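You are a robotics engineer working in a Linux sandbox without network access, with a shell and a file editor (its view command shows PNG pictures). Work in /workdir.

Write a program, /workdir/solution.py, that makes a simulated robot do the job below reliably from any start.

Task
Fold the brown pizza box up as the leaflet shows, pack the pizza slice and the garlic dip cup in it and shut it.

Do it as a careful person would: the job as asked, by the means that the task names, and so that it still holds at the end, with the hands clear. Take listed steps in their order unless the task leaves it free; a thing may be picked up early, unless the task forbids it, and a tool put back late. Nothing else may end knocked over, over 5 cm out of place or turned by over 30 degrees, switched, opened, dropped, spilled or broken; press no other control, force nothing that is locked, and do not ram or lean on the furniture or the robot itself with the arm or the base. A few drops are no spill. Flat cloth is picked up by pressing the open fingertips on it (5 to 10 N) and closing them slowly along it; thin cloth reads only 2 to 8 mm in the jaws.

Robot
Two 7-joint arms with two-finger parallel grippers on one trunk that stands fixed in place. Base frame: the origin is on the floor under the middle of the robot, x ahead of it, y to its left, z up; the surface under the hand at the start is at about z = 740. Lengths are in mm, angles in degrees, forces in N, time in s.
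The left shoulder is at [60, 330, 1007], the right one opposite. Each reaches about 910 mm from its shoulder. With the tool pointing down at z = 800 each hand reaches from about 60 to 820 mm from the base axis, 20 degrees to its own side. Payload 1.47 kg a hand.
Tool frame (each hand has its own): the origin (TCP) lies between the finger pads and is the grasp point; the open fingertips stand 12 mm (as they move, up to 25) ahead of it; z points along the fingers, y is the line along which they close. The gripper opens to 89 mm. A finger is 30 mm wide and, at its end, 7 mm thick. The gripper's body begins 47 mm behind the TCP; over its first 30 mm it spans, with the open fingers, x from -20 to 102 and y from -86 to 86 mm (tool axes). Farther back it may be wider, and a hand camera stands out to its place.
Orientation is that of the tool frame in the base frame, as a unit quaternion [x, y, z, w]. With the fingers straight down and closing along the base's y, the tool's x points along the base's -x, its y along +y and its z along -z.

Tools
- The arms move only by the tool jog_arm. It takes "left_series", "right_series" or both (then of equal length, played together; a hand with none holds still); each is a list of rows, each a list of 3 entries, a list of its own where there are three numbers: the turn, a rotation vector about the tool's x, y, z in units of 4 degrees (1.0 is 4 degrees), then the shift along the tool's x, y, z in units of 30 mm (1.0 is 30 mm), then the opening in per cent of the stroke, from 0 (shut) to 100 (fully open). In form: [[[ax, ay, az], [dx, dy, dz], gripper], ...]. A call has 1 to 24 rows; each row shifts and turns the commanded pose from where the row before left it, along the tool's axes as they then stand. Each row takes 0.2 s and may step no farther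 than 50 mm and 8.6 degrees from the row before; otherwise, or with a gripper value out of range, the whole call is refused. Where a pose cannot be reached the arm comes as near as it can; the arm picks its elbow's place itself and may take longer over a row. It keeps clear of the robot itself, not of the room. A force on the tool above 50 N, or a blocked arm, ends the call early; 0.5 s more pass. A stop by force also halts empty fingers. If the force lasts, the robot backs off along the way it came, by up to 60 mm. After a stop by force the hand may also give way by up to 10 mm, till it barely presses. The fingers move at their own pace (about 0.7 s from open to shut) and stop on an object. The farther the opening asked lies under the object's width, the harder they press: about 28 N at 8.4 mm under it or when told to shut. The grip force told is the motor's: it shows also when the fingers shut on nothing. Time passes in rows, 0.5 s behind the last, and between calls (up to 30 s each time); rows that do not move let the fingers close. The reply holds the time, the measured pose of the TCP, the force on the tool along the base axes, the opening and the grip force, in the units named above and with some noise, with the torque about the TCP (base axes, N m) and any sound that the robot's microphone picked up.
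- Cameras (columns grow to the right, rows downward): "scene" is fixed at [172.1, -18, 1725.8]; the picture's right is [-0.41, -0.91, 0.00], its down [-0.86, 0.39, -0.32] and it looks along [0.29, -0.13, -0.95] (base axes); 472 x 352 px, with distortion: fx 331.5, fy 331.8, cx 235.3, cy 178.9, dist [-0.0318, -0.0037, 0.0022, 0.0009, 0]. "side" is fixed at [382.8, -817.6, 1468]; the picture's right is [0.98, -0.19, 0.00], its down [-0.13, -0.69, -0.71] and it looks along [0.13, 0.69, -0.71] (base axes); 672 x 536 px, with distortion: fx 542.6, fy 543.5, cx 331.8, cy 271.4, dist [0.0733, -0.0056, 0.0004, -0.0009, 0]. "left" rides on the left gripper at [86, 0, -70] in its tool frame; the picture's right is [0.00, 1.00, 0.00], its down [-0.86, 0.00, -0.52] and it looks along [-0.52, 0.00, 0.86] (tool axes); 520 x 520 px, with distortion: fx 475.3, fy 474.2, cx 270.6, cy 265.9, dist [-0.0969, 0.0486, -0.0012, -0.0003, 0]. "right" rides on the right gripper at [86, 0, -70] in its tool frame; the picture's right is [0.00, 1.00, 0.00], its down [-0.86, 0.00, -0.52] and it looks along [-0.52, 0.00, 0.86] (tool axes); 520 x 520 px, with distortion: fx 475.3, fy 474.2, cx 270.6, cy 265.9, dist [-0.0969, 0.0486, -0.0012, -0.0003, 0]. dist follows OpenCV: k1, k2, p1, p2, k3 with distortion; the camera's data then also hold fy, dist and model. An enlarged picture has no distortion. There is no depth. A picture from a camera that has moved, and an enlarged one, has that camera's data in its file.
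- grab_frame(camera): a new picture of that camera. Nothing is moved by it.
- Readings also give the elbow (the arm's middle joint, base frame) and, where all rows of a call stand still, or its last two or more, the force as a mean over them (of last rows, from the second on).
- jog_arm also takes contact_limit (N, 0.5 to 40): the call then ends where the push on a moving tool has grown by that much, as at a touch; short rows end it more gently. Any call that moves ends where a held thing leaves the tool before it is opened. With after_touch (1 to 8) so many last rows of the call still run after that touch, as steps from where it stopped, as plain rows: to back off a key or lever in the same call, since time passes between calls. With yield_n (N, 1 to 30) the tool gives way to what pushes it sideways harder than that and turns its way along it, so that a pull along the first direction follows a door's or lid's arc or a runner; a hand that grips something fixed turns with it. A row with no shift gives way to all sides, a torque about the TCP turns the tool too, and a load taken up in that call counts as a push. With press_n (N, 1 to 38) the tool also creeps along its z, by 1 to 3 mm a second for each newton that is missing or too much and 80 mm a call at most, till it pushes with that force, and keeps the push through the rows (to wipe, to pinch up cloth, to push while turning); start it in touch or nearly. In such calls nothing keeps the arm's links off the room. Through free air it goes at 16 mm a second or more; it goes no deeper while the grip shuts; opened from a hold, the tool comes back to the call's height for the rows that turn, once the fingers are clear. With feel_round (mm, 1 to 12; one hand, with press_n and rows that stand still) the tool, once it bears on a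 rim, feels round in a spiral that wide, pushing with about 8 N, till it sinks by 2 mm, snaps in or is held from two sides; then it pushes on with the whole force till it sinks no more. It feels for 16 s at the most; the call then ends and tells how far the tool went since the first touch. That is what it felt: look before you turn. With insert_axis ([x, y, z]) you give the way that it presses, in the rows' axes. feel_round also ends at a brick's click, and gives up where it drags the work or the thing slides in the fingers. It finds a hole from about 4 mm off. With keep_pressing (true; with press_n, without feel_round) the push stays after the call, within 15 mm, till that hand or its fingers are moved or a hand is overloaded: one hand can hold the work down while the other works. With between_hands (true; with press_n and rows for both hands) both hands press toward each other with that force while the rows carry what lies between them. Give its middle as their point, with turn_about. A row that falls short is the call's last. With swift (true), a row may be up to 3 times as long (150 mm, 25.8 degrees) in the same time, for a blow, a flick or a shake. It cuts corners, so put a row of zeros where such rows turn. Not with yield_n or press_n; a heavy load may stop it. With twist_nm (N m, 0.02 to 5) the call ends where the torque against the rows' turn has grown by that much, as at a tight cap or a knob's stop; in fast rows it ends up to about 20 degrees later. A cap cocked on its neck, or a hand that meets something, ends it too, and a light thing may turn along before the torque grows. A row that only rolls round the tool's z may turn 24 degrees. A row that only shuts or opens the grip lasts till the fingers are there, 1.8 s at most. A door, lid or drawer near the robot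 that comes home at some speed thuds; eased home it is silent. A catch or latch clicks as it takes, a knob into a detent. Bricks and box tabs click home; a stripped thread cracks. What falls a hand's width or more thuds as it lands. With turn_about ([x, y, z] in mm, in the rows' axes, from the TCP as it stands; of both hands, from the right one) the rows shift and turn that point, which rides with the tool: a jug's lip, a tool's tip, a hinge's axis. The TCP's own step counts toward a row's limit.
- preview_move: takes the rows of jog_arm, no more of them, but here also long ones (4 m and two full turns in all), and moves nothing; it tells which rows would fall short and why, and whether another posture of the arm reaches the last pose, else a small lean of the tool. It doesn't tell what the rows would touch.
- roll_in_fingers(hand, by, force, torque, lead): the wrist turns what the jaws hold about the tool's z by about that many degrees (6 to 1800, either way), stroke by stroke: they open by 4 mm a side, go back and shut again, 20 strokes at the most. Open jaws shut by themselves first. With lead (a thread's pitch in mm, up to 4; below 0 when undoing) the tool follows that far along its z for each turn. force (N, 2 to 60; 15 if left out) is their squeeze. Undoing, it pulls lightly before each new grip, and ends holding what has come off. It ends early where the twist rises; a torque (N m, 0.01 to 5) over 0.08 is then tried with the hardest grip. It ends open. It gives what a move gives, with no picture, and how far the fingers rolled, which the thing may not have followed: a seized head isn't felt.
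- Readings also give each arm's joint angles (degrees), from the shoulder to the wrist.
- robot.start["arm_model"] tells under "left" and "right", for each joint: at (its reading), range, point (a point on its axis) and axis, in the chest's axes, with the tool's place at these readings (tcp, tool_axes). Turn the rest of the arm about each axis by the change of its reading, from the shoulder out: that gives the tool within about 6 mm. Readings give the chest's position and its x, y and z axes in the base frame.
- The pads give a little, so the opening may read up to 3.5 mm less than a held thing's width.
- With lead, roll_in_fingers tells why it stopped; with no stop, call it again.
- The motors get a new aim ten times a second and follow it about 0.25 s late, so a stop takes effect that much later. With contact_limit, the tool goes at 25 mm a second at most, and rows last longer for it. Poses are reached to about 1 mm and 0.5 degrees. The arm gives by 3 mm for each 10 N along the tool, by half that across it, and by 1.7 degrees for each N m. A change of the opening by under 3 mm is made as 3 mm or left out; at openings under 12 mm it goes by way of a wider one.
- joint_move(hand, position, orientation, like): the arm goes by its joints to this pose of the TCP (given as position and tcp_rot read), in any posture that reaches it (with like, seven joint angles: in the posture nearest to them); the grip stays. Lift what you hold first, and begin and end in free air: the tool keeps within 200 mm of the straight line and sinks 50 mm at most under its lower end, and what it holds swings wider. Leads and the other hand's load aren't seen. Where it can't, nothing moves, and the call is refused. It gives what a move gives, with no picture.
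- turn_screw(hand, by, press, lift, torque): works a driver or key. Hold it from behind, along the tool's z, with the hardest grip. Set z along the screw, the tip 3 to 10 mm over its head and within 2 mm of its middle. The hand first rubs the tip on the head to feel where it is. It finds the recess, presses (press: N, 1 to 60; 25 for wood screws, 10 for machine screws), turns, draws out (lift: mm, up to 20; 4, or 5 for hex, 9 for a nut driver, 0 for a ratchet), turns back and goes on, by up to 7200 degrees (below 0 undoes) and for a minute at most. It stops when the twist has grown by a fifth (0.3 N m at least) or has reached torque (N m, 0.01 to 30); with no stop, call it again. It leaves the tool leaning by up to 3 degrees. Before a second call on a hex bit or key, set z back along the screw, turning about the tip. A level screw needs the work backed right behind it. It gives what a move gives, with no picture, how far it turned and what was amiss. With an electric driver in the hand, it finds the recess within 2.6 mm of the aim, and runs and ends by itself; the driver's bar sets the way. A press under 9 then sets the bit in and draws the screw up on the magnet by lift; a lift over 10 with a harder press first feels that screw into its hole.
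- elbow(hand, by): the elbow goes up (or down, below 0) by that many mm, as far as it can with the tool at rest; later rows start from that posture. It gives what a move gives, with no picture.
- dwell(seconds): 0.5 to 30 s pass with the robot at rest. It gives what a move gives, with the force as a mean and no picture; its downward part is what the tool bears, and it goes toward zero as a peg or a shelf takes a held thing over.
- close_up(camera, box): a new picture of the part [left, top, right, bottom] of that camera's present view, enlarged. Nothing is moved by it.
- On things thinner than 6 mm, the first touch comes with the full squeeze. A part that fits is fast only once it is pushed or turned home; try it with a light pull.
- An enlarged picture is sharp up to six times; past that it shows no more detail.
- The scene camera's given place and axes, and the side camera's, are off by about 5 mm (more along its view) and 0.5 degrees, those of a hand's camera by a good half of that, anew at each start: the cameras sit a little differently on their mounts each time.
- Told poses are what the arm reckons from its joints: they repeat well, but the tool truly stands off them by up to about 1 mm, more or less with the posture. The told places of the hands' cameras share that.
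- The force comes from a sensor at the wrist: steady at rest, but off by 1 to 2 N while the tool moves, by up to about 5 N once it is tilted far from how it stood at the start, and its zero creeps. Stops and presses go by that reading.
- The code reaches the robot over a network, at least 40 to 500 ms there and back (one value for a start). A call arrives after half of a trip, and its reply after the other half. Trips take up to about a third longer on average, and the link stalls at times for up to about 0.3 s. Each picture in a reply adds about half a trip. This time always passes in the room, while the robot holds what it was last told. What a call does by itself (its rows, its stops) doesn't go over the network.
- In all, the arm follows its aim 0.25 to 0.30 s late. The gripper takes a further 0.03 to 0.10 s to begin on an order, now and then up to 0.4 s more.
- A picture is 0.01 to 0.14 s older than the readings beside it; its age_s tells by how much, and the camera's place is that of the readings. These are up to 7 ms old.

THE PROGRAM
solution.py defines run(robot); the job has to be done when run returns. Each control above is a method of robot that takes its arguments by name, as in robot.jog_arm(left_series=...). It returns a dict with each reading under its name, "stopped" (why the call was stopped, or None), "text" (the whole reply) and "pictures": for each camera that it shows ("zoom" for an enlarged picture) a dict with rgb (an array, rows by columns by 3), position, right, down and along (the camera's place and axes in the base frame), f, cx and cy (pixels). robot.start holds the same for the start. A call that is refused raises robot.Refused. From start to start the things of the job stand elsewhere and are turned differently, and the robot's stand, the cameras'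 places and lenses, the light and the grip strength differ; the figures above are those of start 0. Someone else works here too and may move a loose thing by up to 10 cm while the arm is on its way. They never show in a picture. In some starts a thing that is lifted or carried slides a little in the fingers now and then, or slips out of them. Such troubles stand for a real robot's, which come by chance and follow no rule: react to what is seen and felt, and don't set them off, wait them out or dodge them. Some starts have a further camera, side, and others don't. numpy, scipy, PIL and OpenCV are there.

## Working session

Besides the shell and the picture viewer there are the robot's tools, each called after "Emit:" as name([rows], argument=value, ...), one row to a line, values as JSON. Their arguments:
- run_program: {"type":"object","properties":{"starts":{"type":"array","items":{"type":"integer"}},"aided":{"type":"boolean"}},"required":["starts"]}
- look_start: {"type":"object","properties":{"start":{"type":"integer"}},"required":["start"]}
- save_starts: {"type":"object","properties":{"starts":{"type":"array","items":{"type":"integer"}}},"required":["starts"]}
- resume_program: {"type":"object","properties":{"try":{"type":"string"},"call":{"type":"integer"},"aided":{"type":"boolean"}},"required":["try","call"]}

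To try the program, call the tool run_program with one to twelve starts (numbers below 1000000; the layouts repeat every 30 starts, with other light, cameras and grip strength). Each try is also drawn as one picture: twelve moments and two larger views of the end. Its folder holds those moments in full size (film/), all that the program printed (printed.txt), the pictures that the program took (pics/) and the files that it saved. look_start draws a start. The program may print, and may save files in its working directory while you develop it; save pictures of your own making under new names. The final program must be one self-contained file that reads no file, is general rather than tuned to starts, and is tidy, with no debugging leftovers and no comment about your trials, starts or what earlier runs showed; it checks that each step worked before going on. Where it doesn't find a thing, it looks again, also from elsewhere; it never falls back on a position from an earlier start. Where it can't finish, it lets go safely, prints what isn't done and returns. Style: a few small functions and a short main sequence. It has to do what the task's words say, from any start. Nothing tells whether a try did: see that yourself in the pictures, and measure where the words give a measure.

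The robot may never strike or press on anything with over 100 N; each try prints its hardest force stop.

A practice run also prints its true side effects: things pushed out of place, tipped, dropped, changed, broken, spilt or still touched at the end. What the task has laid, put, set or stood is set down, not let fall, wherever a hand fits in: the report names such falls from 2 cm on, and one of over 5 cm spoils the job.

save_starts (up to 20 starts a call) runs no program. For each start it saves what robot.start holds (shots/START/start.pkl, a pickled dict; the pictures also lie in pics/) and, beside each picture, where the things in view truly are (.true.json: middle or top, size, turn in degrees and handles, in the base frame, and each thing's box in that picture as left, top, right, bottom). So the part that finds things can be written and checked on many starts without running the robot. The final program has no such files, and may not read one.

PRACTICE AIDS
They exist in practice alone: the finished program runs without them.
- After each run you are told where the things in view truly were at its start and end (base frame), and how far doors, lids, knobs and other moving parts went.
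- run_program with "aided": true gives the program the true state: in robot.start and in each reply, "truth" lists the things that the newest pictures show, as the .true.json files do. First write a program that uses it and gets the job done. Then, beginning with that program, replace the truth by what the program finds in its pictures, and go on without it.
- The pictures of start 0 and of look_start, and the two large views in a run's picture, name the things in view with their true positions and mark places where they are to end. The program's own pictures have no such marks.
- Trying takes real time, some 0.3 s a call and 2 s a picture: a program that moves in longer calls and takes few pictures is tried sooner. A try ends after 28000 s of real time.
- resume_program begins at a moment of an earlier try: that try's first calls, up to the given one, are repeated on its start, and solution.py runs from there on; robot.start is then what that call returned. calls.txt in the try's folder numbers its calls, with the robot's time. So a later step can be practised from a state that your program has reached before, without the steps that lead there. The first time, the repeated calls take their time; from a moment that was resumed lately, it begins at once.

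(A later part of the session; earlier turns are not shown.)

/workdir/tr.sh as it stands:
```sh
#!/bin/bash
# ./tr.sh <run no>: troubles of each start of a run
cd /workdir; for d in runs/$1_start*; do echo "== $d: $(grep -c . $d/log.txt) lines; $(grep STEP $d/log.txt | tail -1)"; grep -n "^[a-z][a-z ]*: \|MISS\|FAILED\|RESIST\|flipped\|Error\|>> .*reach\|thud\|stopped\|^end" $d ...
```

Emit:
run_program(starts=[0,16,10,28,7,21], aided=true)

```text
start 0: the program ran to its end; ended at 736 s after 396 calls; force stops 0; side effects: none; picture: runs/071_start0/film.png
truly, at the start (base frame, mm): brown pizza box middle [490.0, -152.0, 741.0], turned 144.0 degrees; pizza slice middle [671.0, 59.0, 750.0], turned -93.0 degrees; brown pizza box inside top [489.0, -154.0, 743.0], turned 144.0 degrees; garlic dip cup middle [447.0, 171.0, 752.0], turned -176.0 degrees; brown pizza box back wall middle [423.0, -246.0, 741.0], turned to -0.0 degrees (shut 90.0, open 0.0); brown pizza box right front ear middle [469.0, 8.0, 741.0], turned to -0.0 degrees (shut 90.0, open 0.0); brown pizza box right back ear middle [333.0, -181.0, 741.0], turned to 0.0 degrees (shut 90.0, open 0.0); brown pizza box right side middle [400.0, -88.0, 741.0], turned to 0.0 degrees (shut 90.0, open 0.0); brown pizza box left back ear middle [513.0, -310.0, 741.0], turned to 0.0 degrees (shut 90.0, open 0.0); brown pizza box left side middle [580.0, -217.0, 741.0], turned to 0.0 degrees (shut 90.0, open 0.0); brown pizza box lid middle [359.0, -336.0, 741.0], turned to 0.0 degrees (shut 90.0, open 0.0); brown pizza box front wall middle [558.0, -58.0, 741.0], turned to -0.0 degrees (shut 90.0, open 0.0); brown pizza box right lid wing middle [275.0, -280.0, 741.0], turned to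 0.0 degrees (shut 90.0, open 0.0); brown pizza box inner wall middle [589.0, -14.0, 741.0], turned to 0.0 degrees (shut 90.0, open 0.0); brown pizza box wall top middle [574.0, -36.0, 741.0], turned to -0.0 degrees (shut 90.0, open 0.0); brown pizza box left lid wing middle [438.0, -397.0, 741.0], turned to 0.0 degrees (shut 90.0, open 0.0)
truly, at the end (base frame, mm): brown pizza box middle [452.0, -124.0, 741.0], turned -180.0 degrees; pizza slice middle [671.0, 59.0, 750.0], turned -93.0 degrees; brown pizza box inside top [452.0, -126.0, 743.0], turned -180.0 degrees; garlic dip cup middle [447.0, 171.0, 752.0], turned -176.0 degrees; brown pizza box lid middle [453.0, -332.0, 809.0], turned to -0.9 degrees (shut 90.0, open 0.0); brown pizza box lid flap middle [454.0, -424.0, 862.0], turned to 0.5 degrees (shut 90.0, open 0.0); brown pizza box right lid wing middle [353.0, -335.0, 811.0], turned to 0.4 degrees (shut 90.0, open 0.0); brown pizza box left lid wing middle [554.0, -334.0, 811.0], turned to 0.4 degrees (shut 90.0, open 0.0); brown pizza box back wall middle [453.0, -236.0, 754.0], turned to 30.8 degrees (shut 90.0, open 0.0); brown pizza box left back ear middle [512.0, -214.0, 765.0], turned to 85.6 degrees (shut 90.0, open 0.0); brown pizza box right back ear middle [394.0, -214.0, 765.0], turned to 86.5 degrees (shut 90.0, open 0.0); brown pizza box left side middle [539.0, -123.0, 766.0], turned to 90.0 degrees (shut 90.0, open 0.0); brown pizza box right side middle [366.0, -124.0, 766.0], turned to 91.0 degrees (shut 90.0, open 0.0); brown pizza box wall top middle [452.0, -35.0, 790.0], turned to 80.6 degrees (shut 90.0, open 0.0); brown pizza box inner wall middle [452.0, -39.0, 767.0], turned to 98.4 degrees (shut 90.0, open 0.0); brown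 pizza box front wall middle [452.0, -32.0, 766.0], turned to 89.5 degrees (shut 90.0, open 0.0)
truly, parts that move: brown pizza box back wall turns from 90 (shut) to 0 (open) degrees: -0 at the start, -0.2 to 86.6 on the way, 30.8 at the end; brown pizza box right front ear turns from 90 (shut) to 0 (open) degrees: -0 at the start, -65.7 to 144.1 on the way, 89.6 at the end; brown pizza box right back ear turns from 90 (shut) to 0 (open) degrees: 0 at the start, -65.6 to 151.9 on the way, 86.5 at the end; brown pizza box right side turns from 90 (shut) to 0 (open) degrees: 0 at the start, 0 to 156.9 on the way, 91 at the end; brown pizza box left back ear turns from 90 (shut) to 0 (open) degrees: 0 at the start, -33.1 to 151.9 on the way, 85.6 at the end; brown pizza box left side turns from 90 (shut) to 0 (open) degrees: 0 at the start, 0 to 148.1 on the way, 90 at the end; brown pizza box lid turns from 90 (shut) to 0 (open) degrees: 0 at the start, -1.5 to 5.4 on the way, -0.9 at the end; brown pizza box front wall turns from 90 (shut) to 0 (open) degrees: -0 at the start, -0.2 to 90.6 on the way, 89.5 at the end

start 16: the program ran to its end; ended at 1151 s after 522 calls; force stops 0; side effects: none; picture: runs/071_start16/film.png
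truly, at the start (base frame, mm): brown pizza box middle [379.0, -266.0, 741.0], turned -158.0 degrees; pizza slice middle [502.0, 76.0, 750.0], turned 127.0 degrees; brown pizza box inside top [380.0, -268.0, 743.0], turned -158.0 degrees; garlic dip cup middle [334.0, 21.0, 752.0], turned 114.0 degrees; brown pizza box back wall middle [422.0, -374.0, 741.0], turned to -0.0 degrees (shut 90.0, open 0.0); brown pizza box left back ear middle [524.0, -333.0, 741.0], turned to 0.0 degrees (shut 90.0, open 0.0); brown pizza box left side middle [482.0, -226.0, 741.0], turned to 0.0 degrees (shut 90.0, open 0.0); brown pizza box right back ear middle [319.0, -414.0, 741.0], turned to 0.0 degrees (shut 90.0, open 0.0); brown pizza box right side middle [277.0, -307.0, 741.0], turned to 0.0 degrees (shut 90.0, open 0.0); brown pizza box lid middle [462.0, -477.0, 741.0], turned to 0.0 degrees (shut 90.0, open 0.0); brown pizza box front wall middle [337.0, -159.0, 741.0], turned to -0.0 degrees (shut 90.0, open 0.0); brown pizza box left lid wing middle [557.0, -443.0, 741.0], turned to 0.0 degrees (shut 90.0, open 0.0); brown pizza box left front ear middle [439.0, -117.0, 741.0], turned to -0.0 degrees (shut 90.0, open 0.0); brown pizza box wall top middle [327.0, -133.0, 741.0], turned to -0.0 degrees (shut 90.0, open 0.0); brown pizza box right lid wing middle [370.0, -517.0, 741.0], turned to 0.0 degrees (shut 90.0, open 0.0); brown pizza box right front ear middle [234.0, -198.0, 741.0], turned to -0.0 degrees (shut 90.0, open 0.0)
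truly, at the end (base frame, mm): brown pizza box middle [444.0, -117.0, 741.0], turned -180.0 degrees; pizza slice middle [413.0, -123.0, 753.0], turned 180.0 degrees; brown pizza box inside top [444.0, -119.0, 743.0], turned -180.0 degrees; garlic dip cup middle [480.0, -124.0, 755.0], turned -177.0 degrees; brown pizza box wall top middle [444.0, -29.0, 790.0], turned to 83.0 degrees (shut 90.0, open 0.0); brown pizza box front wall middle [444.0, -25.0, 766.0], turned to 89.4 degrees (shut 90.0, open 0.0); brown pizza box inner wall middle [444.0, -33.0, 767.0], turned to 96.1 degrees (shut 90.0, open 0.0); brown pizza box lid flap middle [444.0, -37.0, 763.0], turned to 85.1 degrees (shut 90.0, open 0.0); brown pizza box left front ear middle [502.0, -29.0, 766.0], turned to 89.6 degrees (shut 90.0, open 0.0); brown pizza box right front ear middle [387.0, -29.0, 765.0], turned to 89.6 degrees (shut 90.0, open 0.0); brown pizza box lid middle [444.0, -124.0, 786.0], turned to 94.6 degrees (shut 90.0, open 0.0); brown pizza box right lid wing middle [364.0, -122.0, 767.0], turned to 95.7 degrees (shut 90.0, open 0.0); brown pizza box right side middle [358.0, -117.0, 766.0], turned to 90.7 degrees (shut 90.0, open 0.0); brown pizza box left lid wing middle [525.0, -122.0, 767.0], turned to 95.1 degrees (shut 90.0, open 0.0); brown pizza box left side middle [531.0, -117.0, 766.0], turned to 89.7 degrees (shut 90.0, open 0.0); brown pizza box back wall middle [444.0, -210.0, 766.0], turned to 87.5 degrees (shut 90.0, open 0.0)
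truly, parts that move: brown pizza box back wall turns from 90 (shut) to 0 (open) degrees: -0 at the start, -0.9 to 90.5 on the way, 87.5 at the end; brown pizza box left back ear turns from 90 (shut) to 0 (open) degrees: 0 at the start, -38.9 to 151 on the way, 89.4 at the end; brown pizza box left side turns from 90 (shut) to 0 (open) degrees: 0 at the start, 0 to 149.4 on the way, 89.7 at the end; brown pizza box right back ear turns from 90 (shut) to 0 (open) degrees: 0 at the start, -65.6 to 149.9 on the way, 89.5 at the end; brown pizza box right side turns from 90 (shut) to 0 (open) degrees: 0 at the start, 0 to 156.8 on the way, 90.7 at the end; brown pizza box lid turns from 90 (shut) to 0 (open) degrees: 0 at the start, -1.4 to 94.7 on the way, 94.6 at the end; brown pizza box front wall turns from 90 (shut) to 0 (open) degrees: -0 at the start, -0.1 to 90.6 on the way, 89.4 at the end; brown pizza box left lid wing turns from 90 (shut) to 0 (open) degrees: 0 at the start, 0 to 160.8 on the way, 95.1 at the end

start 10: the program ran to its end; ended at 644 s after 352 calls; force stops 0; side effects: none; picture: runs/071_start10/film.png
truly, at the start (base frame, mm): brown pizza box middle [619.0, -76.0, 741.0], turned -172.0 degrees; pizza slice middle [577.0, 204.0, 750.0], turned 7.0 degrees; brown pizza box inside top [619.0, -77.0, 743.0], turned -172.0 degrees; garlic dip cup middle [476.0, 120.0, 752.0], turned -98.0 degrees; brown pizza box inner wall middle [595.0, 93.0, 741.0], turned to 0.0 degrees (shut 90.0, open 0.0); brown pizza box right front ear middle [493.0, 25.0, 741.0], turned to -0.0 degrees (shut 90.0, open 0.0); brown pizza box wall top middle [599.0, 66.0, 741.0], turned to -0.0 degrees (shut 90.0, open 0.0); brown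 pizza box front wall middle [603.0, 39.0, 741.0], turned to -0.0 degrees (shut 90.0, open 0.0); brown pizza box right side middle [510.0, -92.0, 741.0], turned to 0.0 degrees (shut 90.0, open 0.0); brown pizza box right back ear middle [527.0, -205.0, 741.0], turned to 0.0 degrees (shut 90.0, open 0.0); brown pizza box left front ear middle [712.0, 57.0, 741.0], turned to -0.0 degrees (shut 90.0, open 0.0); brown pizza box back wall middle [636.0, -190.0, 741.0], turned to -0.0 degrees (shut 90.0, open 0.0); brown pizza box right lid wing middle [553.0, -317.0, 741.0], turned to 0.0 degrees (shut 90.0, open 0.0)
truly, at the end (base frame, mm): brown pizza box middle [514.0, -120.0, 741.0], turned -180.0 degrees; pizza slice middle [577.0, 204.0, 750.0], turned 7.0 degrees; brown pizza box inside top [514.0, -122.0, 743.0], turned -180.0 degrees; garlic dip cup middle [476.0, 120.0, 752.0], turned -98.0 degrees; brown pizza box lid middle [515.0, -332.0, 802.0], turned to -1.2 degrees (shut 90.0, open 0.0); brown pizza box right lid wing middle [414.0, -336.0, 803.0], turned to 0.4 degrees (shut 90.0, open 0.0); brown pizza box lid flap middle [516.0, -427.0, 849.0], turned to 0.3 degrees (shut 90.0, open 0.0); brown pizza box left lid wing middle [616.0, -334.0, 803.0], turned to 0.3 degrees (shut 90.0, open 0.0); brown pizza box back wall middle [515.0, -233.0, 753.0], turned to 27.4 degrees (shut 90.0, open 0.0); brown pizza box right back ear middle [455.0, -210.0, 765.0], turned to 87.3 degrees (shut 90.0, open 0.0); brown pizza box left back ear middle [574.0, -210.0, 766.0], turned to 85.3 degrees (shut 90.0, open 0.0); brown pizza box right side middle [428.0, -121.0, 766.0], turned to 90.5 degrees (shut 90.0, open 0.0); brown pizza box left side middle [600.0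, -120.0, 766.0], turned to 89.9 degrees (shut 90.0, open 0.0); brown pizza box wall top middle [513.0, -32.0, 790.0], turned to 80.2 degrees (shut 90.0, open 0.0); brown pizza box inner wall middle [513.0, -36.0, 767.0], turned to 98.9 degrees (shut 90.0, open 0.0); brown pizza box front wall middle [513.0, -28.0, 766.0], turned to 89.5 degrees (shut 90.0, open 0.0)
truly, parts that move: brown pizza box inner wall turns from 90 (shut) to 0 (open) degrees: 0 at the start, 0 to 110.5 on the way, 98.9 at the end; brown pizza box right front ear turns from 90 (shut) to 0 (open) degrees: -0 at the start, -62.1 to 147.6 on the way, 89.6 at the end; brown pizza box wall top turns from 90 (shut) to 0 (open) degrees: -0 at the start, -0 to 97.4 on the way, 80.2 at the end; brown pizza box front wall turns from 90 (shut) to 0 (open) degrees: -0 at the start, -0.2 to 90.5 on the way, 89.5 at the end; brown pizza box right side turns from 90 (shut) to 0 (open) degrees: 0 at the start, 0 to 155.8 on the way, 90.5 at the end; brown pizza box right back ear turns from 90 (shut) to 0 (open) degrees: 0 at the start, -62.1 to 153.3 on the way, 87.3 at the end; brown pizza box left front ear turns from 90 (shut) to 0 (open) degrees: -0 at the start, -29 to 147.1 on the way, 89.6 at the end; brown pizza box back wall turns from 90 (shut) to 0 (open) degrees: -0 at the start, -0.2 to 86.4 on the way, 27.4 at the end

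start 28: the program ran to its end; ended at 609 s after 325 calls; force stops 0; side effects: none; picture: runs/071_start28/film.png
truly, at the start (base frame, mm): brown pizza box middle [488.0, 40.0, 741.0], turned 175.0 degrees; pizza slice middle [776.0, 80.0, 750.0], turned -74.0 degrees; brown pizza box inside top [488.0, 38.0, 743.0], turned 175.0 degrees; garlic dip cup middle [593.0, 333.0, 752.0], turned -110.0 degrees; brown pizza box lid middle [467.0, -185.0, 741.0], turned to 0.0 degrees (shut 90.0, open 0.0); brown pizza box back wall middle [478.0, -75.0, 741.0], turned to -0.0 degrees (shut 90.0, open 0.0); brown pizza box right lid wing middle [366.0, -179.0, 741.0], turned to 0.0 degrees (shut 90.0, open 0.0); brown pizza box right back ear middle [368.0, -64.0, 741.0], turned to 0.0 degrees (shut 90.0, open 0.0); brown pizza box left lid wing middle [567.0, -198.0, 741.0], turned to 0.0 degrees (shut 90.0, open 0.0); brown pizza box right front ear middle [390.0, 167.0, 741.0], turned to -0.0 degrees (shut 90.0, open 0.0); brown pizza box left back ear middle [588.0, -85.0, 741.0], turned to 0.0 degrees (shut 90.0, open 0.0); brown pizza box lid flap middle [457.0, -291.0, 741.0], turned to 0.0 degrees (shut 90.0, open 0.0); brown pizza box inner wall middle [505.0, 209.0, 741.0], turned to 0.0 degrees (shut 90.0, open 0.0); brown pizza box wall top middle [502.0, 183.0, 741.0], turned to -0.0 degrees (shut 90.0, open 0.0); brown pizza box front wall middle [499.0, 155.0, 741.0], turned to -0.0 degrees (shut 90.0, open 0.0); brown pizza box right side middle [378.0, 51.0, 741.0], turned to 0.0 degrees (shut 90.0, open 0.0)
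truly, at the end (base frame, mm): brown pizza box middle [522.0, -127.0, 741.0], turned -180.0 degrees; pizza slice middle [776.0, 80.0, 750.0], turned -74.0 degrees; brown pizza box inside top [522.0, -129.0, 743.0], turned -180.0 degrees; garlic dip cup middle [593.0, 333.0, 752.0], turned -110.0 degrees; brown pizza box lid middle [524.0, -339.0, 803.0], turned to -1.1 degrees (shut 90.0, open 0.0); brown pizza box lid flap middle [525.0, -433.0, 851.0], turned to 0.3 degrees (shut 90.0, open 0.0); brown pizza box right lid wing middle [423.0, -342.0, 805.0], turned to 0.2 degrees (shut 90.0, open 0.0); brown pizza box left lid wing middle [625.0, -341.0, 805.0], turned to 0.2 degrees (shut 90.0, open 0.0); brown pizza box back wall middle [523.0, -240.0, 753.0], turned to 28.0 degrees (shut 90.0, open 0.0); brown pizza box right back ear middle [464.0, -218.0, 765.0], turned to 85.8 degrees (shut 90.0, open 0.0); brown pizza box left back ear middle [583.0, -217.0, 766.0], turned to 85.5 degrees (shut 90.0, open 0.0); brown pizza box right side middle [436.0, -128.0, 766.0], turned to 90.3 degrees (shut 90.0, open 0.0); brown pizza box left side middle [609.0, -127.0, 766.0], turned to 89.1 degrees (shut 90.0, open 0.0); brown pizza box wall top middle [522.0, -39.0, 790.0], turned to 81.0 degrees (shut 90.0, open 0.0); brown pizza box inner wall middle [522.0, -43.0, 767.0], turned to 98.0 degrees (shut 90.0, open 0.0); brown pizza box front wall middle [522.0, -36.0, 766.0], turned to 89.5 degrees (shut 90.0, open 0.0)
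truly, parts that move: brown pizza box lid turns from 90 (shut) to 0 (open) degrees: 0 at the start, -1.5 to 4.7 on the way, -1.1 at the end; brown pizza box back wall turns from 90 (shut) to 0 (open) degrees: -0 at the start, -0.2 to 86.9 on the way, 28 at the end; brown pizza box right lid wing turns from 90 (shut) to 0 (open) degrees: 0 at the start, 0 to 0.2 on the way, 0.2 at the end; brown pizza box right back ear turns from 90 (shut) to 0 (open) degrees: 0 at the start, -58 to 152.2 on the way, 85.8 at the end; brown pizza box left lid wing turns from 90 (shut) to 0 (open) degrees: 0 at the start, 0 to 0.2 on the way, 0.2 at the end; brown pizza box right front ear turns from 90 (shut) to 0 (open) degrees: -0 at the start, -58 to 144.2 on the way, 89.6 at the end; brown pizza box left back ear turns from 90 (shut) to 0 (open) degrees: 0 at the start, -33.5 to 151.5 on the way, 85.5 at the end; brown pizza box lid flap turns from 90 (shut) to 0 (open) degrees: 0 at the start, 0 to 0.3 on the way, 0.3 at the end

start 7: the program ran to its end; ended at 894 s after 500 calls; force stops 0; side effects: none; picture: runs/071_start7/film.png
truly, at the start (base frame, mm): brown pizza box middle [405.0, 31.0, 741.0], turned -154.0 degrees; pizza slice middle [632.0, 328.0, 750.0], turned -101.0 degrees; brown pizza box inside top [406.0, 29.0, 743.0], turned -154.0 degrees; garlic dip cup middle [461.0, 267.0, 752.0], turned -85.0 degrees; brown pizza box back wall middle [455.0, -74.0, 741.0], turned to -0.0 degrees (shut 90.0, open 0.0); brown pizza box left back ear middle [554.0, -26.0, 741.0], turned to 0.0 degrees (shut 90.0, open 0.0); brown pizza box left side middle [505.0, 78.0, 741.0], turned to 0.0 degrees (shut 90.0, open 0.0); brown pizza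 box right back ear middle [355.0, -121.0, 741.0], turned to 0.0 degrees (shut 90.0, open 0.0); brown pizza box lid middle [503.0, -174.0, 741.0], turned to 0.0 degrees (shut 90.0, open 0.0); brown pizza box right side middle [305.0, -17.0, 741.0], turned to 0.0 degrees (shut 90.0, open 0.0); brown pizza box left lid wing middle [595.0, -133.0, 741.0], turned to 0.0 degrees (shut 90.0, open 0.0); brown pizza box front wall middle [355.0, 135.0, 741.0], turned to -0.0 degrees (shut 90.0, open 0.0); pizza box leaflet middle [741.0, -91.0, 873.0], turned -74.0 degrees; brown pizza box right lid wing middle [413.0, -220.0, 741.0], turned to 0.0 degrees (shut 90.0, open 0.0); brown pizza box left front ear middle [454.0, 184.0, 741.0], turned to -0.0 degrees (shut 90.0, open 0.0); brown pizza box wall top middle [343.0, 160.0, 741.0], turned to -0.0 degrees (shut 90.0, open 0.0)
truly, at the end (base frame, mm): brown pizza box middle [433.0, -109.0, 741.0], turned -178.0 degrees; pizza slice middle [403.0, -116.0, 753.0], turned -178.0 degrees; brown pizza box inside top [433.0, -111.0, 743.0], turned -178.0 degrees; garlic dip cup middle [472.0, -115.0, 755.0], turned -54.0 degrees; brown pizza box lid flap middle [436.0, -183.0, 965.0], turned to -3.4 degrees (shut 90.0, open 0.0); brown pizza box lid middle [436.0, -209.0, 862.0], turned to 54.9 degrees (shut 90.0, open 0.0); brown pizza box right lid wing middle [355.0, -193.0, 860.0], turned to 95.2 degrees (shut 90.0, open 0.0); brown pizza box left lid wing middle [517.0, -188.0, 860.0], turned to 93.6 degrees (shut 90.0, open 0.0)
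truly, parts that move: brown pizza box back wall turns from 90 (shut) to 0 (open) degrees: -0 at the start, -0.2 to 90.5 on the way, 49.9 at the end; brown pizza box left back ear turns from 90 (shut) to 0 (open) degrees: 0 at the start, -38.3 to 150.5 on the way, 86.6 at the end; brown pizza box left side turns from 90 (shut) to 0 (open) degrees: 0 at the start, 0 to 149.3 on the way, 89.2 at the end; brown pizza box right back ear turns from 90 (shut) to 0 (open) degrees: 0 at the start, -68 to 151.5 on the way, 87.6 at the end; brown pizza box lid turns from 90 (shut) to 0 (open) degrees: 0 at the start, -1.4 to 91.8 on the way, 54.9 at the end; brown pizza box right side turns from 90 (shut) to 0 (open) degrees: 0 at the start, 0 to 157.6 on the way, 90.8 at the end; brown pizza box left lid wing turns from 90 (shut) to 0 (open) degrees: 0 at the start, 0 to 159.6 on the way, 93.6 at the end; brown pizza box front wall turns from 90 (shut) to 0 (open) degrees: -0 at the start, -0.1 to 90.5 on the way, 89.4 at the end

start 21: the program ran to its end; ended at 995 s after 512 calls; force stops 1, the hardest at 54 N; side effects: none; picture: runs/071_start21/film.png
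truly, at the start (base frame, mm): brown pizza box middle [356.0, -142.0, 741.0], turned -165.0 degrees; pizza slice middle [467.0, 212.0, 750.0], turned 87.0 degrees; brown pizza box inside top [356.0, -144.0, 743.0], turned -165.0 degrees; garlic dip cup middle [337.0, 178.0, 752.0], turned 39.0 degrees; brown pizza box left front ear middle [432.0, 0.0, 741.0], turned to -0.0 degrees (shut 90.0, open 0.0); brown pizza box back wall middle [386.0, -254.0, 741.0], turned to -0.0 degrees (shut 90.0, open 0.0); brown pizza box left back ear middle [492.0, -224.0, 741.0], turned to 0.0 degrees (shut 90.0, open 0.0); brown pizza box left side middle [462.0, -113.0, 741.0], turned to 0.0 degrees (shut 90.0, open 0.0); brown pizza box inner wall middle [311.0, 22.0, 741.0], turned to 0.0 degrees (shut 90.0, open 0.0); brown pizza box wall top middle [318.0, -4.0, 741.0], turned to -0.0 degrees (shut 90.0, open 0.0); brown pizza box front wall middle [325.0, -30.0, 741.0], turned to -0.0 degrees (shut 90.0, open 0.0); brown pizza box right back ear middle [279.0, -282.0, 741.0], turned to 0.0 degrees (shut 90.0, open 0.0); brown pizza box lid middle [415.0, -360.0, 741.0], turned to 0.0 degrees (shut 90.0, open 0.0); brown pizza box left lid wing middle [513.0, -337.0, 741.0], turned to 0.0 degrees (shut 90.0, open 0.0); brown pizza box right side middle [249.0, -171.0, 741.0], turned to 0.0 degrees (shut 90.0, open 0.0); brown pizza box right lid wing middle [318.0, -390.0, 741.0], turned to 0.0 degrees (shut 90.0, open 0.0)
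truly, at the end (base frame, mm): brown pizza box middle [437.0, -129.0, 742.0], turned -176.0 degrees; pizza slice middle [404.0, -137.0, 753.0], turned 5.0 degrees; brown pizza box inside top [437.0, -131.0, 743.0], turned -176.0 degrees; garlic dip cup middle [473.0, -133.0, 755.0], turned 92.0 degrees; brown pizza box lid middle [438.0, -139.0, 808.0], turned to 81.2 degrees (shut 90.0, open 0.0)
truly, parts that move: brown pizza box left front ear turns from 90 (shut) to 0 (open) degrees: -0 at the start, -34.4 to 145.3 on the way, 89.6 at the end; brown pizza box back wall turns from 90 (shut) to 0 (open) degrees: -0 at the start, -0.1 to 90.5 on the way, 86.2 at the end; brown pizza box left back ear turns from 90 (shut) to 0 (open) degrees: 0 at the start, -34.3 to 151.5 on the way, 89.3 at the end; brown pizza box left side turns from 90 (shut) to 0 (open) degrees: 0 at the start, 0 to 148.3 on the way, 89.8 at the end; brown pizza box inner wall turns from 90 (shut) to 0 (open) degrees: 0 at the start, 0 to 109.6 on the way, 84.1 at the end; brown pizza box wall top turns from 90 (shut) to 0 (open) degrees: -0 at the start, -0 to 97.1 on the way, 95 at the end; brown pizza box front wall turns from 90 (shut) to 0 (open) degrees: -0 at the start, -0.1 to 90.5 on the way, 89.4 at the end; brown pizza box right back ear turns from 90 (shut) to 0 (open) degrees: 0 at the start, -65.7 to 150.9 on the way, 89.4 at the end
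```

```bash
cd /workdir; ./tr.sh 071
```

```text
== runs/071_start0: 181 lines; STEP 12 near wing #315 t=586 at [ 462.3 -120.9] 0
126:   >> left hand out of reach, approached as far as the arm can: row 3 (row 3: joint 6 at its end (1 is at the shoulder); short by 33.0 mm and 0.0 degrees)
157:RESIST     R p[ -85.  -200.5   28.8] e[0. 0. 0.] F[-0.6 -0.5 -1.1] g88.8 | Rs=91 Ls=90 fw=90 wt=81 iw=98 Rbe=86 Lbe=86 bw=27
158:near wing: something resists the right hand
166:RESIST     R p[ -84.5 -200.1   29.5] e[0. 0. 0.] F[-1.1  0.  -1. ] g88.8 | Rs=91 Ls=90 fw=90 wt=81 iw=98 Rbe=86 Lbe=86 bw=28
167:near wing: something resists the right hand
178:RESIST     R p[ -85.4 -200.6   42.3] e[0. 0. 0.] F[-1.1  0.  -0.7] g88.8 | Rs=91 Ls=90 fw=90 wt=81 iw=98 Rbe=86 Lbe=86 bw=30
179:near wing: something resists the right hand
181:FAILED 12
== runs/071_start10: 162 lines; STEP 12 near wing #291 t=540 at [ 514.6 -121. ] 0
147:   stopped: stopped in row 5 (left hand): the arm was blocked; the commanded pose is now the measured one
148:near wing: stopped in row 5 (left hand): the arm was blocked; the commanded pose is now the measured one
153:   stopped: stopped in row 5 (left hand): the arm was blocked; the commanded pose is now the measured one
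154:near wing: stopped in row 5 (left hand): the arm was blocked; the commanded pose is now the measured one
159:   stopped: stopped in row 5 (left hand): the arm was blocked; the commanded pose is now the measured one
160:near wing: stopped in row 5 (left hand): the arm was blocked; the commanded pose is now the measured one
162:FAILED 12
== runs/071_start16: 265 lines; STEP 18  #522 t=1151 at [ 444.6 -117.7] -0
153:near wing: the panel's edge slips off the finger
161:RESIST     R p[ -84.7 -200.    28.1] e[0. 0. 0.] F[ 1.2 -0.9  0.2] g88.9 | Rs=91 Ls=90 fw=90 wt=83 iw=96 Rbe=86 Lbe=86 bw=26
162:near wing: something resists the right hand
225:MISSED 3   #443 t=977 box[ -0.3 -10.5] yaw-0.2 tilt28 | Rs=91 Ls=90 fw=89 wt=83 iw=96 Rbe=86 Lbe=86 bw=28 Rw=96 Lw=95 fl=68
264:end [-0.1 -0.1] #521 t=1148 box[-0.6  0.7] yaw0.1 | Rfe=90 Lfe=90 fw=89 wt=83 iw=96 Rbe=90 Lbe=89 bw=88 lid=95 Rw=96 Lw=95 fl=85
== runs/071_start21: 258 lines; STEP 17 shut the lid #440 t=877 at [ 436.8 -131.7] 4
120:   >> left hand out of reach, approached as far as the arm can: row 5 (row 5: joint 6 at its end (1 is at the shoulder); short by 23.0 mm and 0.0 degrees)
200:MISSED 3   #355 t=718 box[  1.  -11.7] yaw-0.3 tilt29 | Rs=91 Ls=89 fw=90 wt=81 iw=98 Rbe=86 Lbe=86 bw=29 Rw=96 Lw=94 fl=69
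218:   >> left hand out of reach, approached as far as the arm can: row 10 (row 10: the arm would meet the robot's body; short by 10.0 mm and 1.0 degrees)
219:pack the cup: the left arm does not reach
225:   >> left hand out of reach, approached as far as the arm can: row 10 (row 10: the arm would meet the robot's body; short by 9.0 mm and 1.0 degrees)
226:pack the cup: the left arm does not reach
232:   >> left hand out of reach, approached as far as the arm can: row 10 (row 10: the arm would meet the robot's body; short by 6.0 mm and 1.0 degrees)
251:   stopped: stopped in row 3 (left hand): the force on the tool passed its limit at 54 N (the readings are from after the 
252:shut the lid: stopped in row 3 (left hand): the force on the tool passed its limit at 54 N (the readings are from after the stop); the commanded pose is now the measu
254:shut the lid: joint_move was refused: it found no way there; nothing moved
256:shut the lid: joint_move was refused: it found no way there; nothing moved
258:FAILED 17
== runs/071_start28: 155 lines; STEP 12 near wing #264 t=503 at [ 521.9 -125.1] 1
140:   stopped: stopped in row 5 (left hand): the arm was blocked; the commanded pose is now the measured one
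141:near wing: stopped in row 5 (left hand): the arm was blocked; the commanded pose is now the measured one
146:   stopped: stopped in row 5 (left hand): the arm was blocked; the commanded pose is now the measured one
147:near wing: stopped in row 5 (left hand): the arm was blocked; the commanded pose is now the measured one
152:   stopped: stopped in row 5 (left hand): the arm was blocked; the commanded pose is now the measured one
153:near wing: stopped in row 5 (left hand): the arm was blocked; the commanded pose is now the measured one
155:FAILED 12
== runs/071_start7: 252 lines; STEP 17 shut the lid #416 t=766 at [ 434.8 -112.7] 2
121:   >> left hand out of reach, approached as far as the arm can: row 5 (row 5: joint 6 at its end (1 is at the shoulder); short by 7.0 mm and 0.0 degrees)
205:MISSED 3   #365 t=682 box[-1.  -6.5] yaw0.4 tilt22 | Rs=91 Ls=89 fw=90 wt=81 iw=98 Rbe=86 Lbe=86 bw=21 Rw=95 Lw=94 fl=68
245:end [0.6 0.6] #446 t=826 box[-1.2  0.3] yaw0.3 | Rfe=90 Lfe=90 fw=89 wt=86 iw=93 Rbe=88 Lbe=87 bw=50 lid=55 Rw=95 Lw=94 fl=-3
246:shut the lid: the lid stands open
248:shut the lid: joint_move was refused: it found no way there; nothing moved
250:shut the lid: joint_move was refused: it found no way there; nothing moved
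252:FAILED 17
```

```bash
cd /workdir; ls; wc -l src/*; cat mk.sh; cat src/a_geometry.py
```

```text
__pycache__
dev
l7.sh
lg.sh
mg.sh
mk.sh
pics
rs.sh
runs
sh.sh
shots
solution.py
src
start0
summ.py
tr.sh
  128 src/a_geometry.py
  183 src/b_vision.py
  290 src/c_rig.py
  271 src/d_fold.py
  154 src/e_pack.py
   57 src/f_main.py
 1083 total
#!/bin/bash
# ./mk.sh [file with a dev run()]  -> dev build;  ./mk.sh final -> tidy build
cd /workdir
if [ "$1" = final ]; then cat src/[a-z]_*.py | grep -v '#D$' > solution.py
else { cat src/[a-z]_*.py dev/wrap.py; python3 -c "
import pickle;print('MODEL=',pickle.load(open('shots/0/start.pkl','rb'))['arm_model'])"; [ -n "$1" ] && cat "$1"; } > solution.py; fi
python3 -m py_compile solution.py
"""Fold a flat pizza box as its leaflet shows, pack the slice and the dip cup, and shut it.

Lengths are in mm, angles in degrees, forces in N. Unless said otherwise, places are in the box
frame: its origin is on the table under the middle of the base, X points to the far side wall,
Y to the front wall and Z up.
"""
import re
from contextlib import suppress

import cv2
import numpy as np
from numpy.linalg import inv, norm
from scipy.optimize import least_squares
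from scipy.spatial.transform import Rotation

X, Y, Z = np.eye(3)
HANDS = ("left", "right")
TABLE = 740.0  # height of the table in the base frame
STROKE = 88.8  # full opening of a gripper
CARD = 2.6  # thickness of the card
WALL = 48.5  # height of a wall, from crease to crease

# The far half of each panel of the flat blank; the near half is its mirror image.
PANELS = {
    "base": [(0, -91.5), (86.5, -91.5), (86.5, 91.5), (0, 91.5)],
    "sides": [(86.5, -89), (135, -89), (135, 89), (86.5, 89)],
    "front ears": [(90, 89), (133, 89), (133, 128.5), (123, 148.5), (90, 148.5)],
    "back ears": [(90, -89), (90, -143), (123, -143), (133.5, -123), (133.5, -89)],
    "front wall": [(0, 91.5), (87.5, 91.5), (87.5, 141), (0, 141)],
    "inner wall": [(0, 141), (84, 141), (81, 193), (65, 193), (63, 196), (33, 196), (31, 193), (0, 193)],
    "slots": [(29.5, 83), (29.5, 88), (66, 88), (66, 83)],  # holes in the base, for the tabs
    "lid": [(0, -91.5), (0, -313), (83, -313), (83, -140), (86.5, -140), (86.5, -91.5)],
    "wings": [(83, -145), (83, -306), (123, -290), (123, -190), (114, -172), (106, -160), (97, -150.5)],
    "flap": [(0, -313), (0, -353), (66, -353), (78, -313)],
}

# Length, width and height; where each goes in the box, and which way the hand then faces.
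FOOD = {
    "pizza slice": {"size": (110, 54, 20), "place": (-32, -6), "azimuth": -90, "opening": 42},
    "dip cup": {"size": (48, 48, 24), "place": (36, -6), "azimuth": 0, "opening": 44},
}


class Trouble(Exception):
    """A step did not work out."""


# ---------------------------------------------------------------- geometry

def vec(*parts):
    return np.array(parts, float)


def cos_sin(angle):
    return np.cos(np.radians(angle)), np.sin(np.radians(angle))


def turn(axis, angle):
    return Rotation.from_rotvec(np.radians(angle) * np.asarray(axis) / norm(axis)).as_matrix()


def pose(place, axes=np.eye(3)):
    return np.vstack([np.c_[axes, place], [0, 0, 0, 1]])


def on_table(x, y, yaw):
    return pose([x, y, TABLE], turn(Z, yaw))


def apply(frame, points):
    return np.asarray(points, float) @ frame[:3, :3].T + frame[:3, 3]


def rotvec(frame):
    return Rotation.from_matrix(frame[:3, :3]).as_rotvec(degrees=True)


def glide(start, end, step, swing):
    """Poses from start to end, at most step mm and swing degrees apart."""
    shift, spin = end[:3, 3] - start[:3, 3], rotvec(inv(start) @ end)
    count = max(1, int(np.ceil(max(norm(shift) / step, norm(spin) / swing) - 1e-6)))
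    return [pose(start[:3, 3] + t * shift,
                 start[:3, :3] @ Rotation.from_rotvec(t * spin, degrees=True).as_matrix())
            for t in np.arange(1, count + 1) / count]


def facing(side, lean):
    """Tool axes: fingers down, camera toward side, the hand leaning away from that side."""
    c, s = cos_sin(lean)
    x, z = side * c + Z * s, side * s - Z * c
    return np.c_[x, np.cross(z, x), z]


def fingertip(axes, width, side=None, corner=0):
    """In tool axes: the pad's end on the finger toward side (else midway), at a corner (-1, 0, 1)."""
    ahead = np.interp(width / STROKE, [0, .12, .25, .5, .75, 1], [24.3, 25, 25.2, 23.7, 19.4, 12.5])
    return vec(15 * corner, 0 if side is None else np.sign(axes[:, 1] @ side) * width / 2, ahead)


def finger(place, axes, width, side=None, corner=0):
    """A waypoint (pose, opening) that puts that fingertip at place."""
    return pose(np.asarray(place) - axes @ fingertip(axes, width, side, corner), axes), width


def covers(panels, points):
    """Which of the points lie on the named panels of the flat blank."""
    shapes = [np.float32(PANELS[name]) for name in panels]
    return np.array([any(cv2.pointPolygonTest(shape, (abs(x), y), False) >= 0 for shape in shapes)
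                     for x, y in points[:, :2].tolist()])


def outline(flat):
    """Points round the flat panels, their outward normals, and which lie at a raised panel's foot."""
    points, normals, holes = [], [], []
    for name in flat:
        for start, end in zip(np.array(PANELS[name]), np.roll(PANELS[name], -1, 0)):
            length = norm(end - start)
            way = np.r_[end - start, 0] / length
            for along in np.arange(1.5, length - 1.4, .5 if length < 6 else 3):
                points.append(np.r_[start, 0] + along * way)
                normals.append(np.cross(way, Z))
                holes.append(name == "slots")
    points, normals = (np.vstack([v, np.multiply(v, [-1, 1, 1])]) for v in (points, normals))
    holes = np.tile(holes, 2)
    keep = holes | ~covers(flat, points + 4 * normals)
    foot = ~holes & covers(set(PANELS) - set(flat), points + normals)
    return (points + normals * foot[:, None] * CARD / 2)[keep], normals[keep], foot[keep]
```

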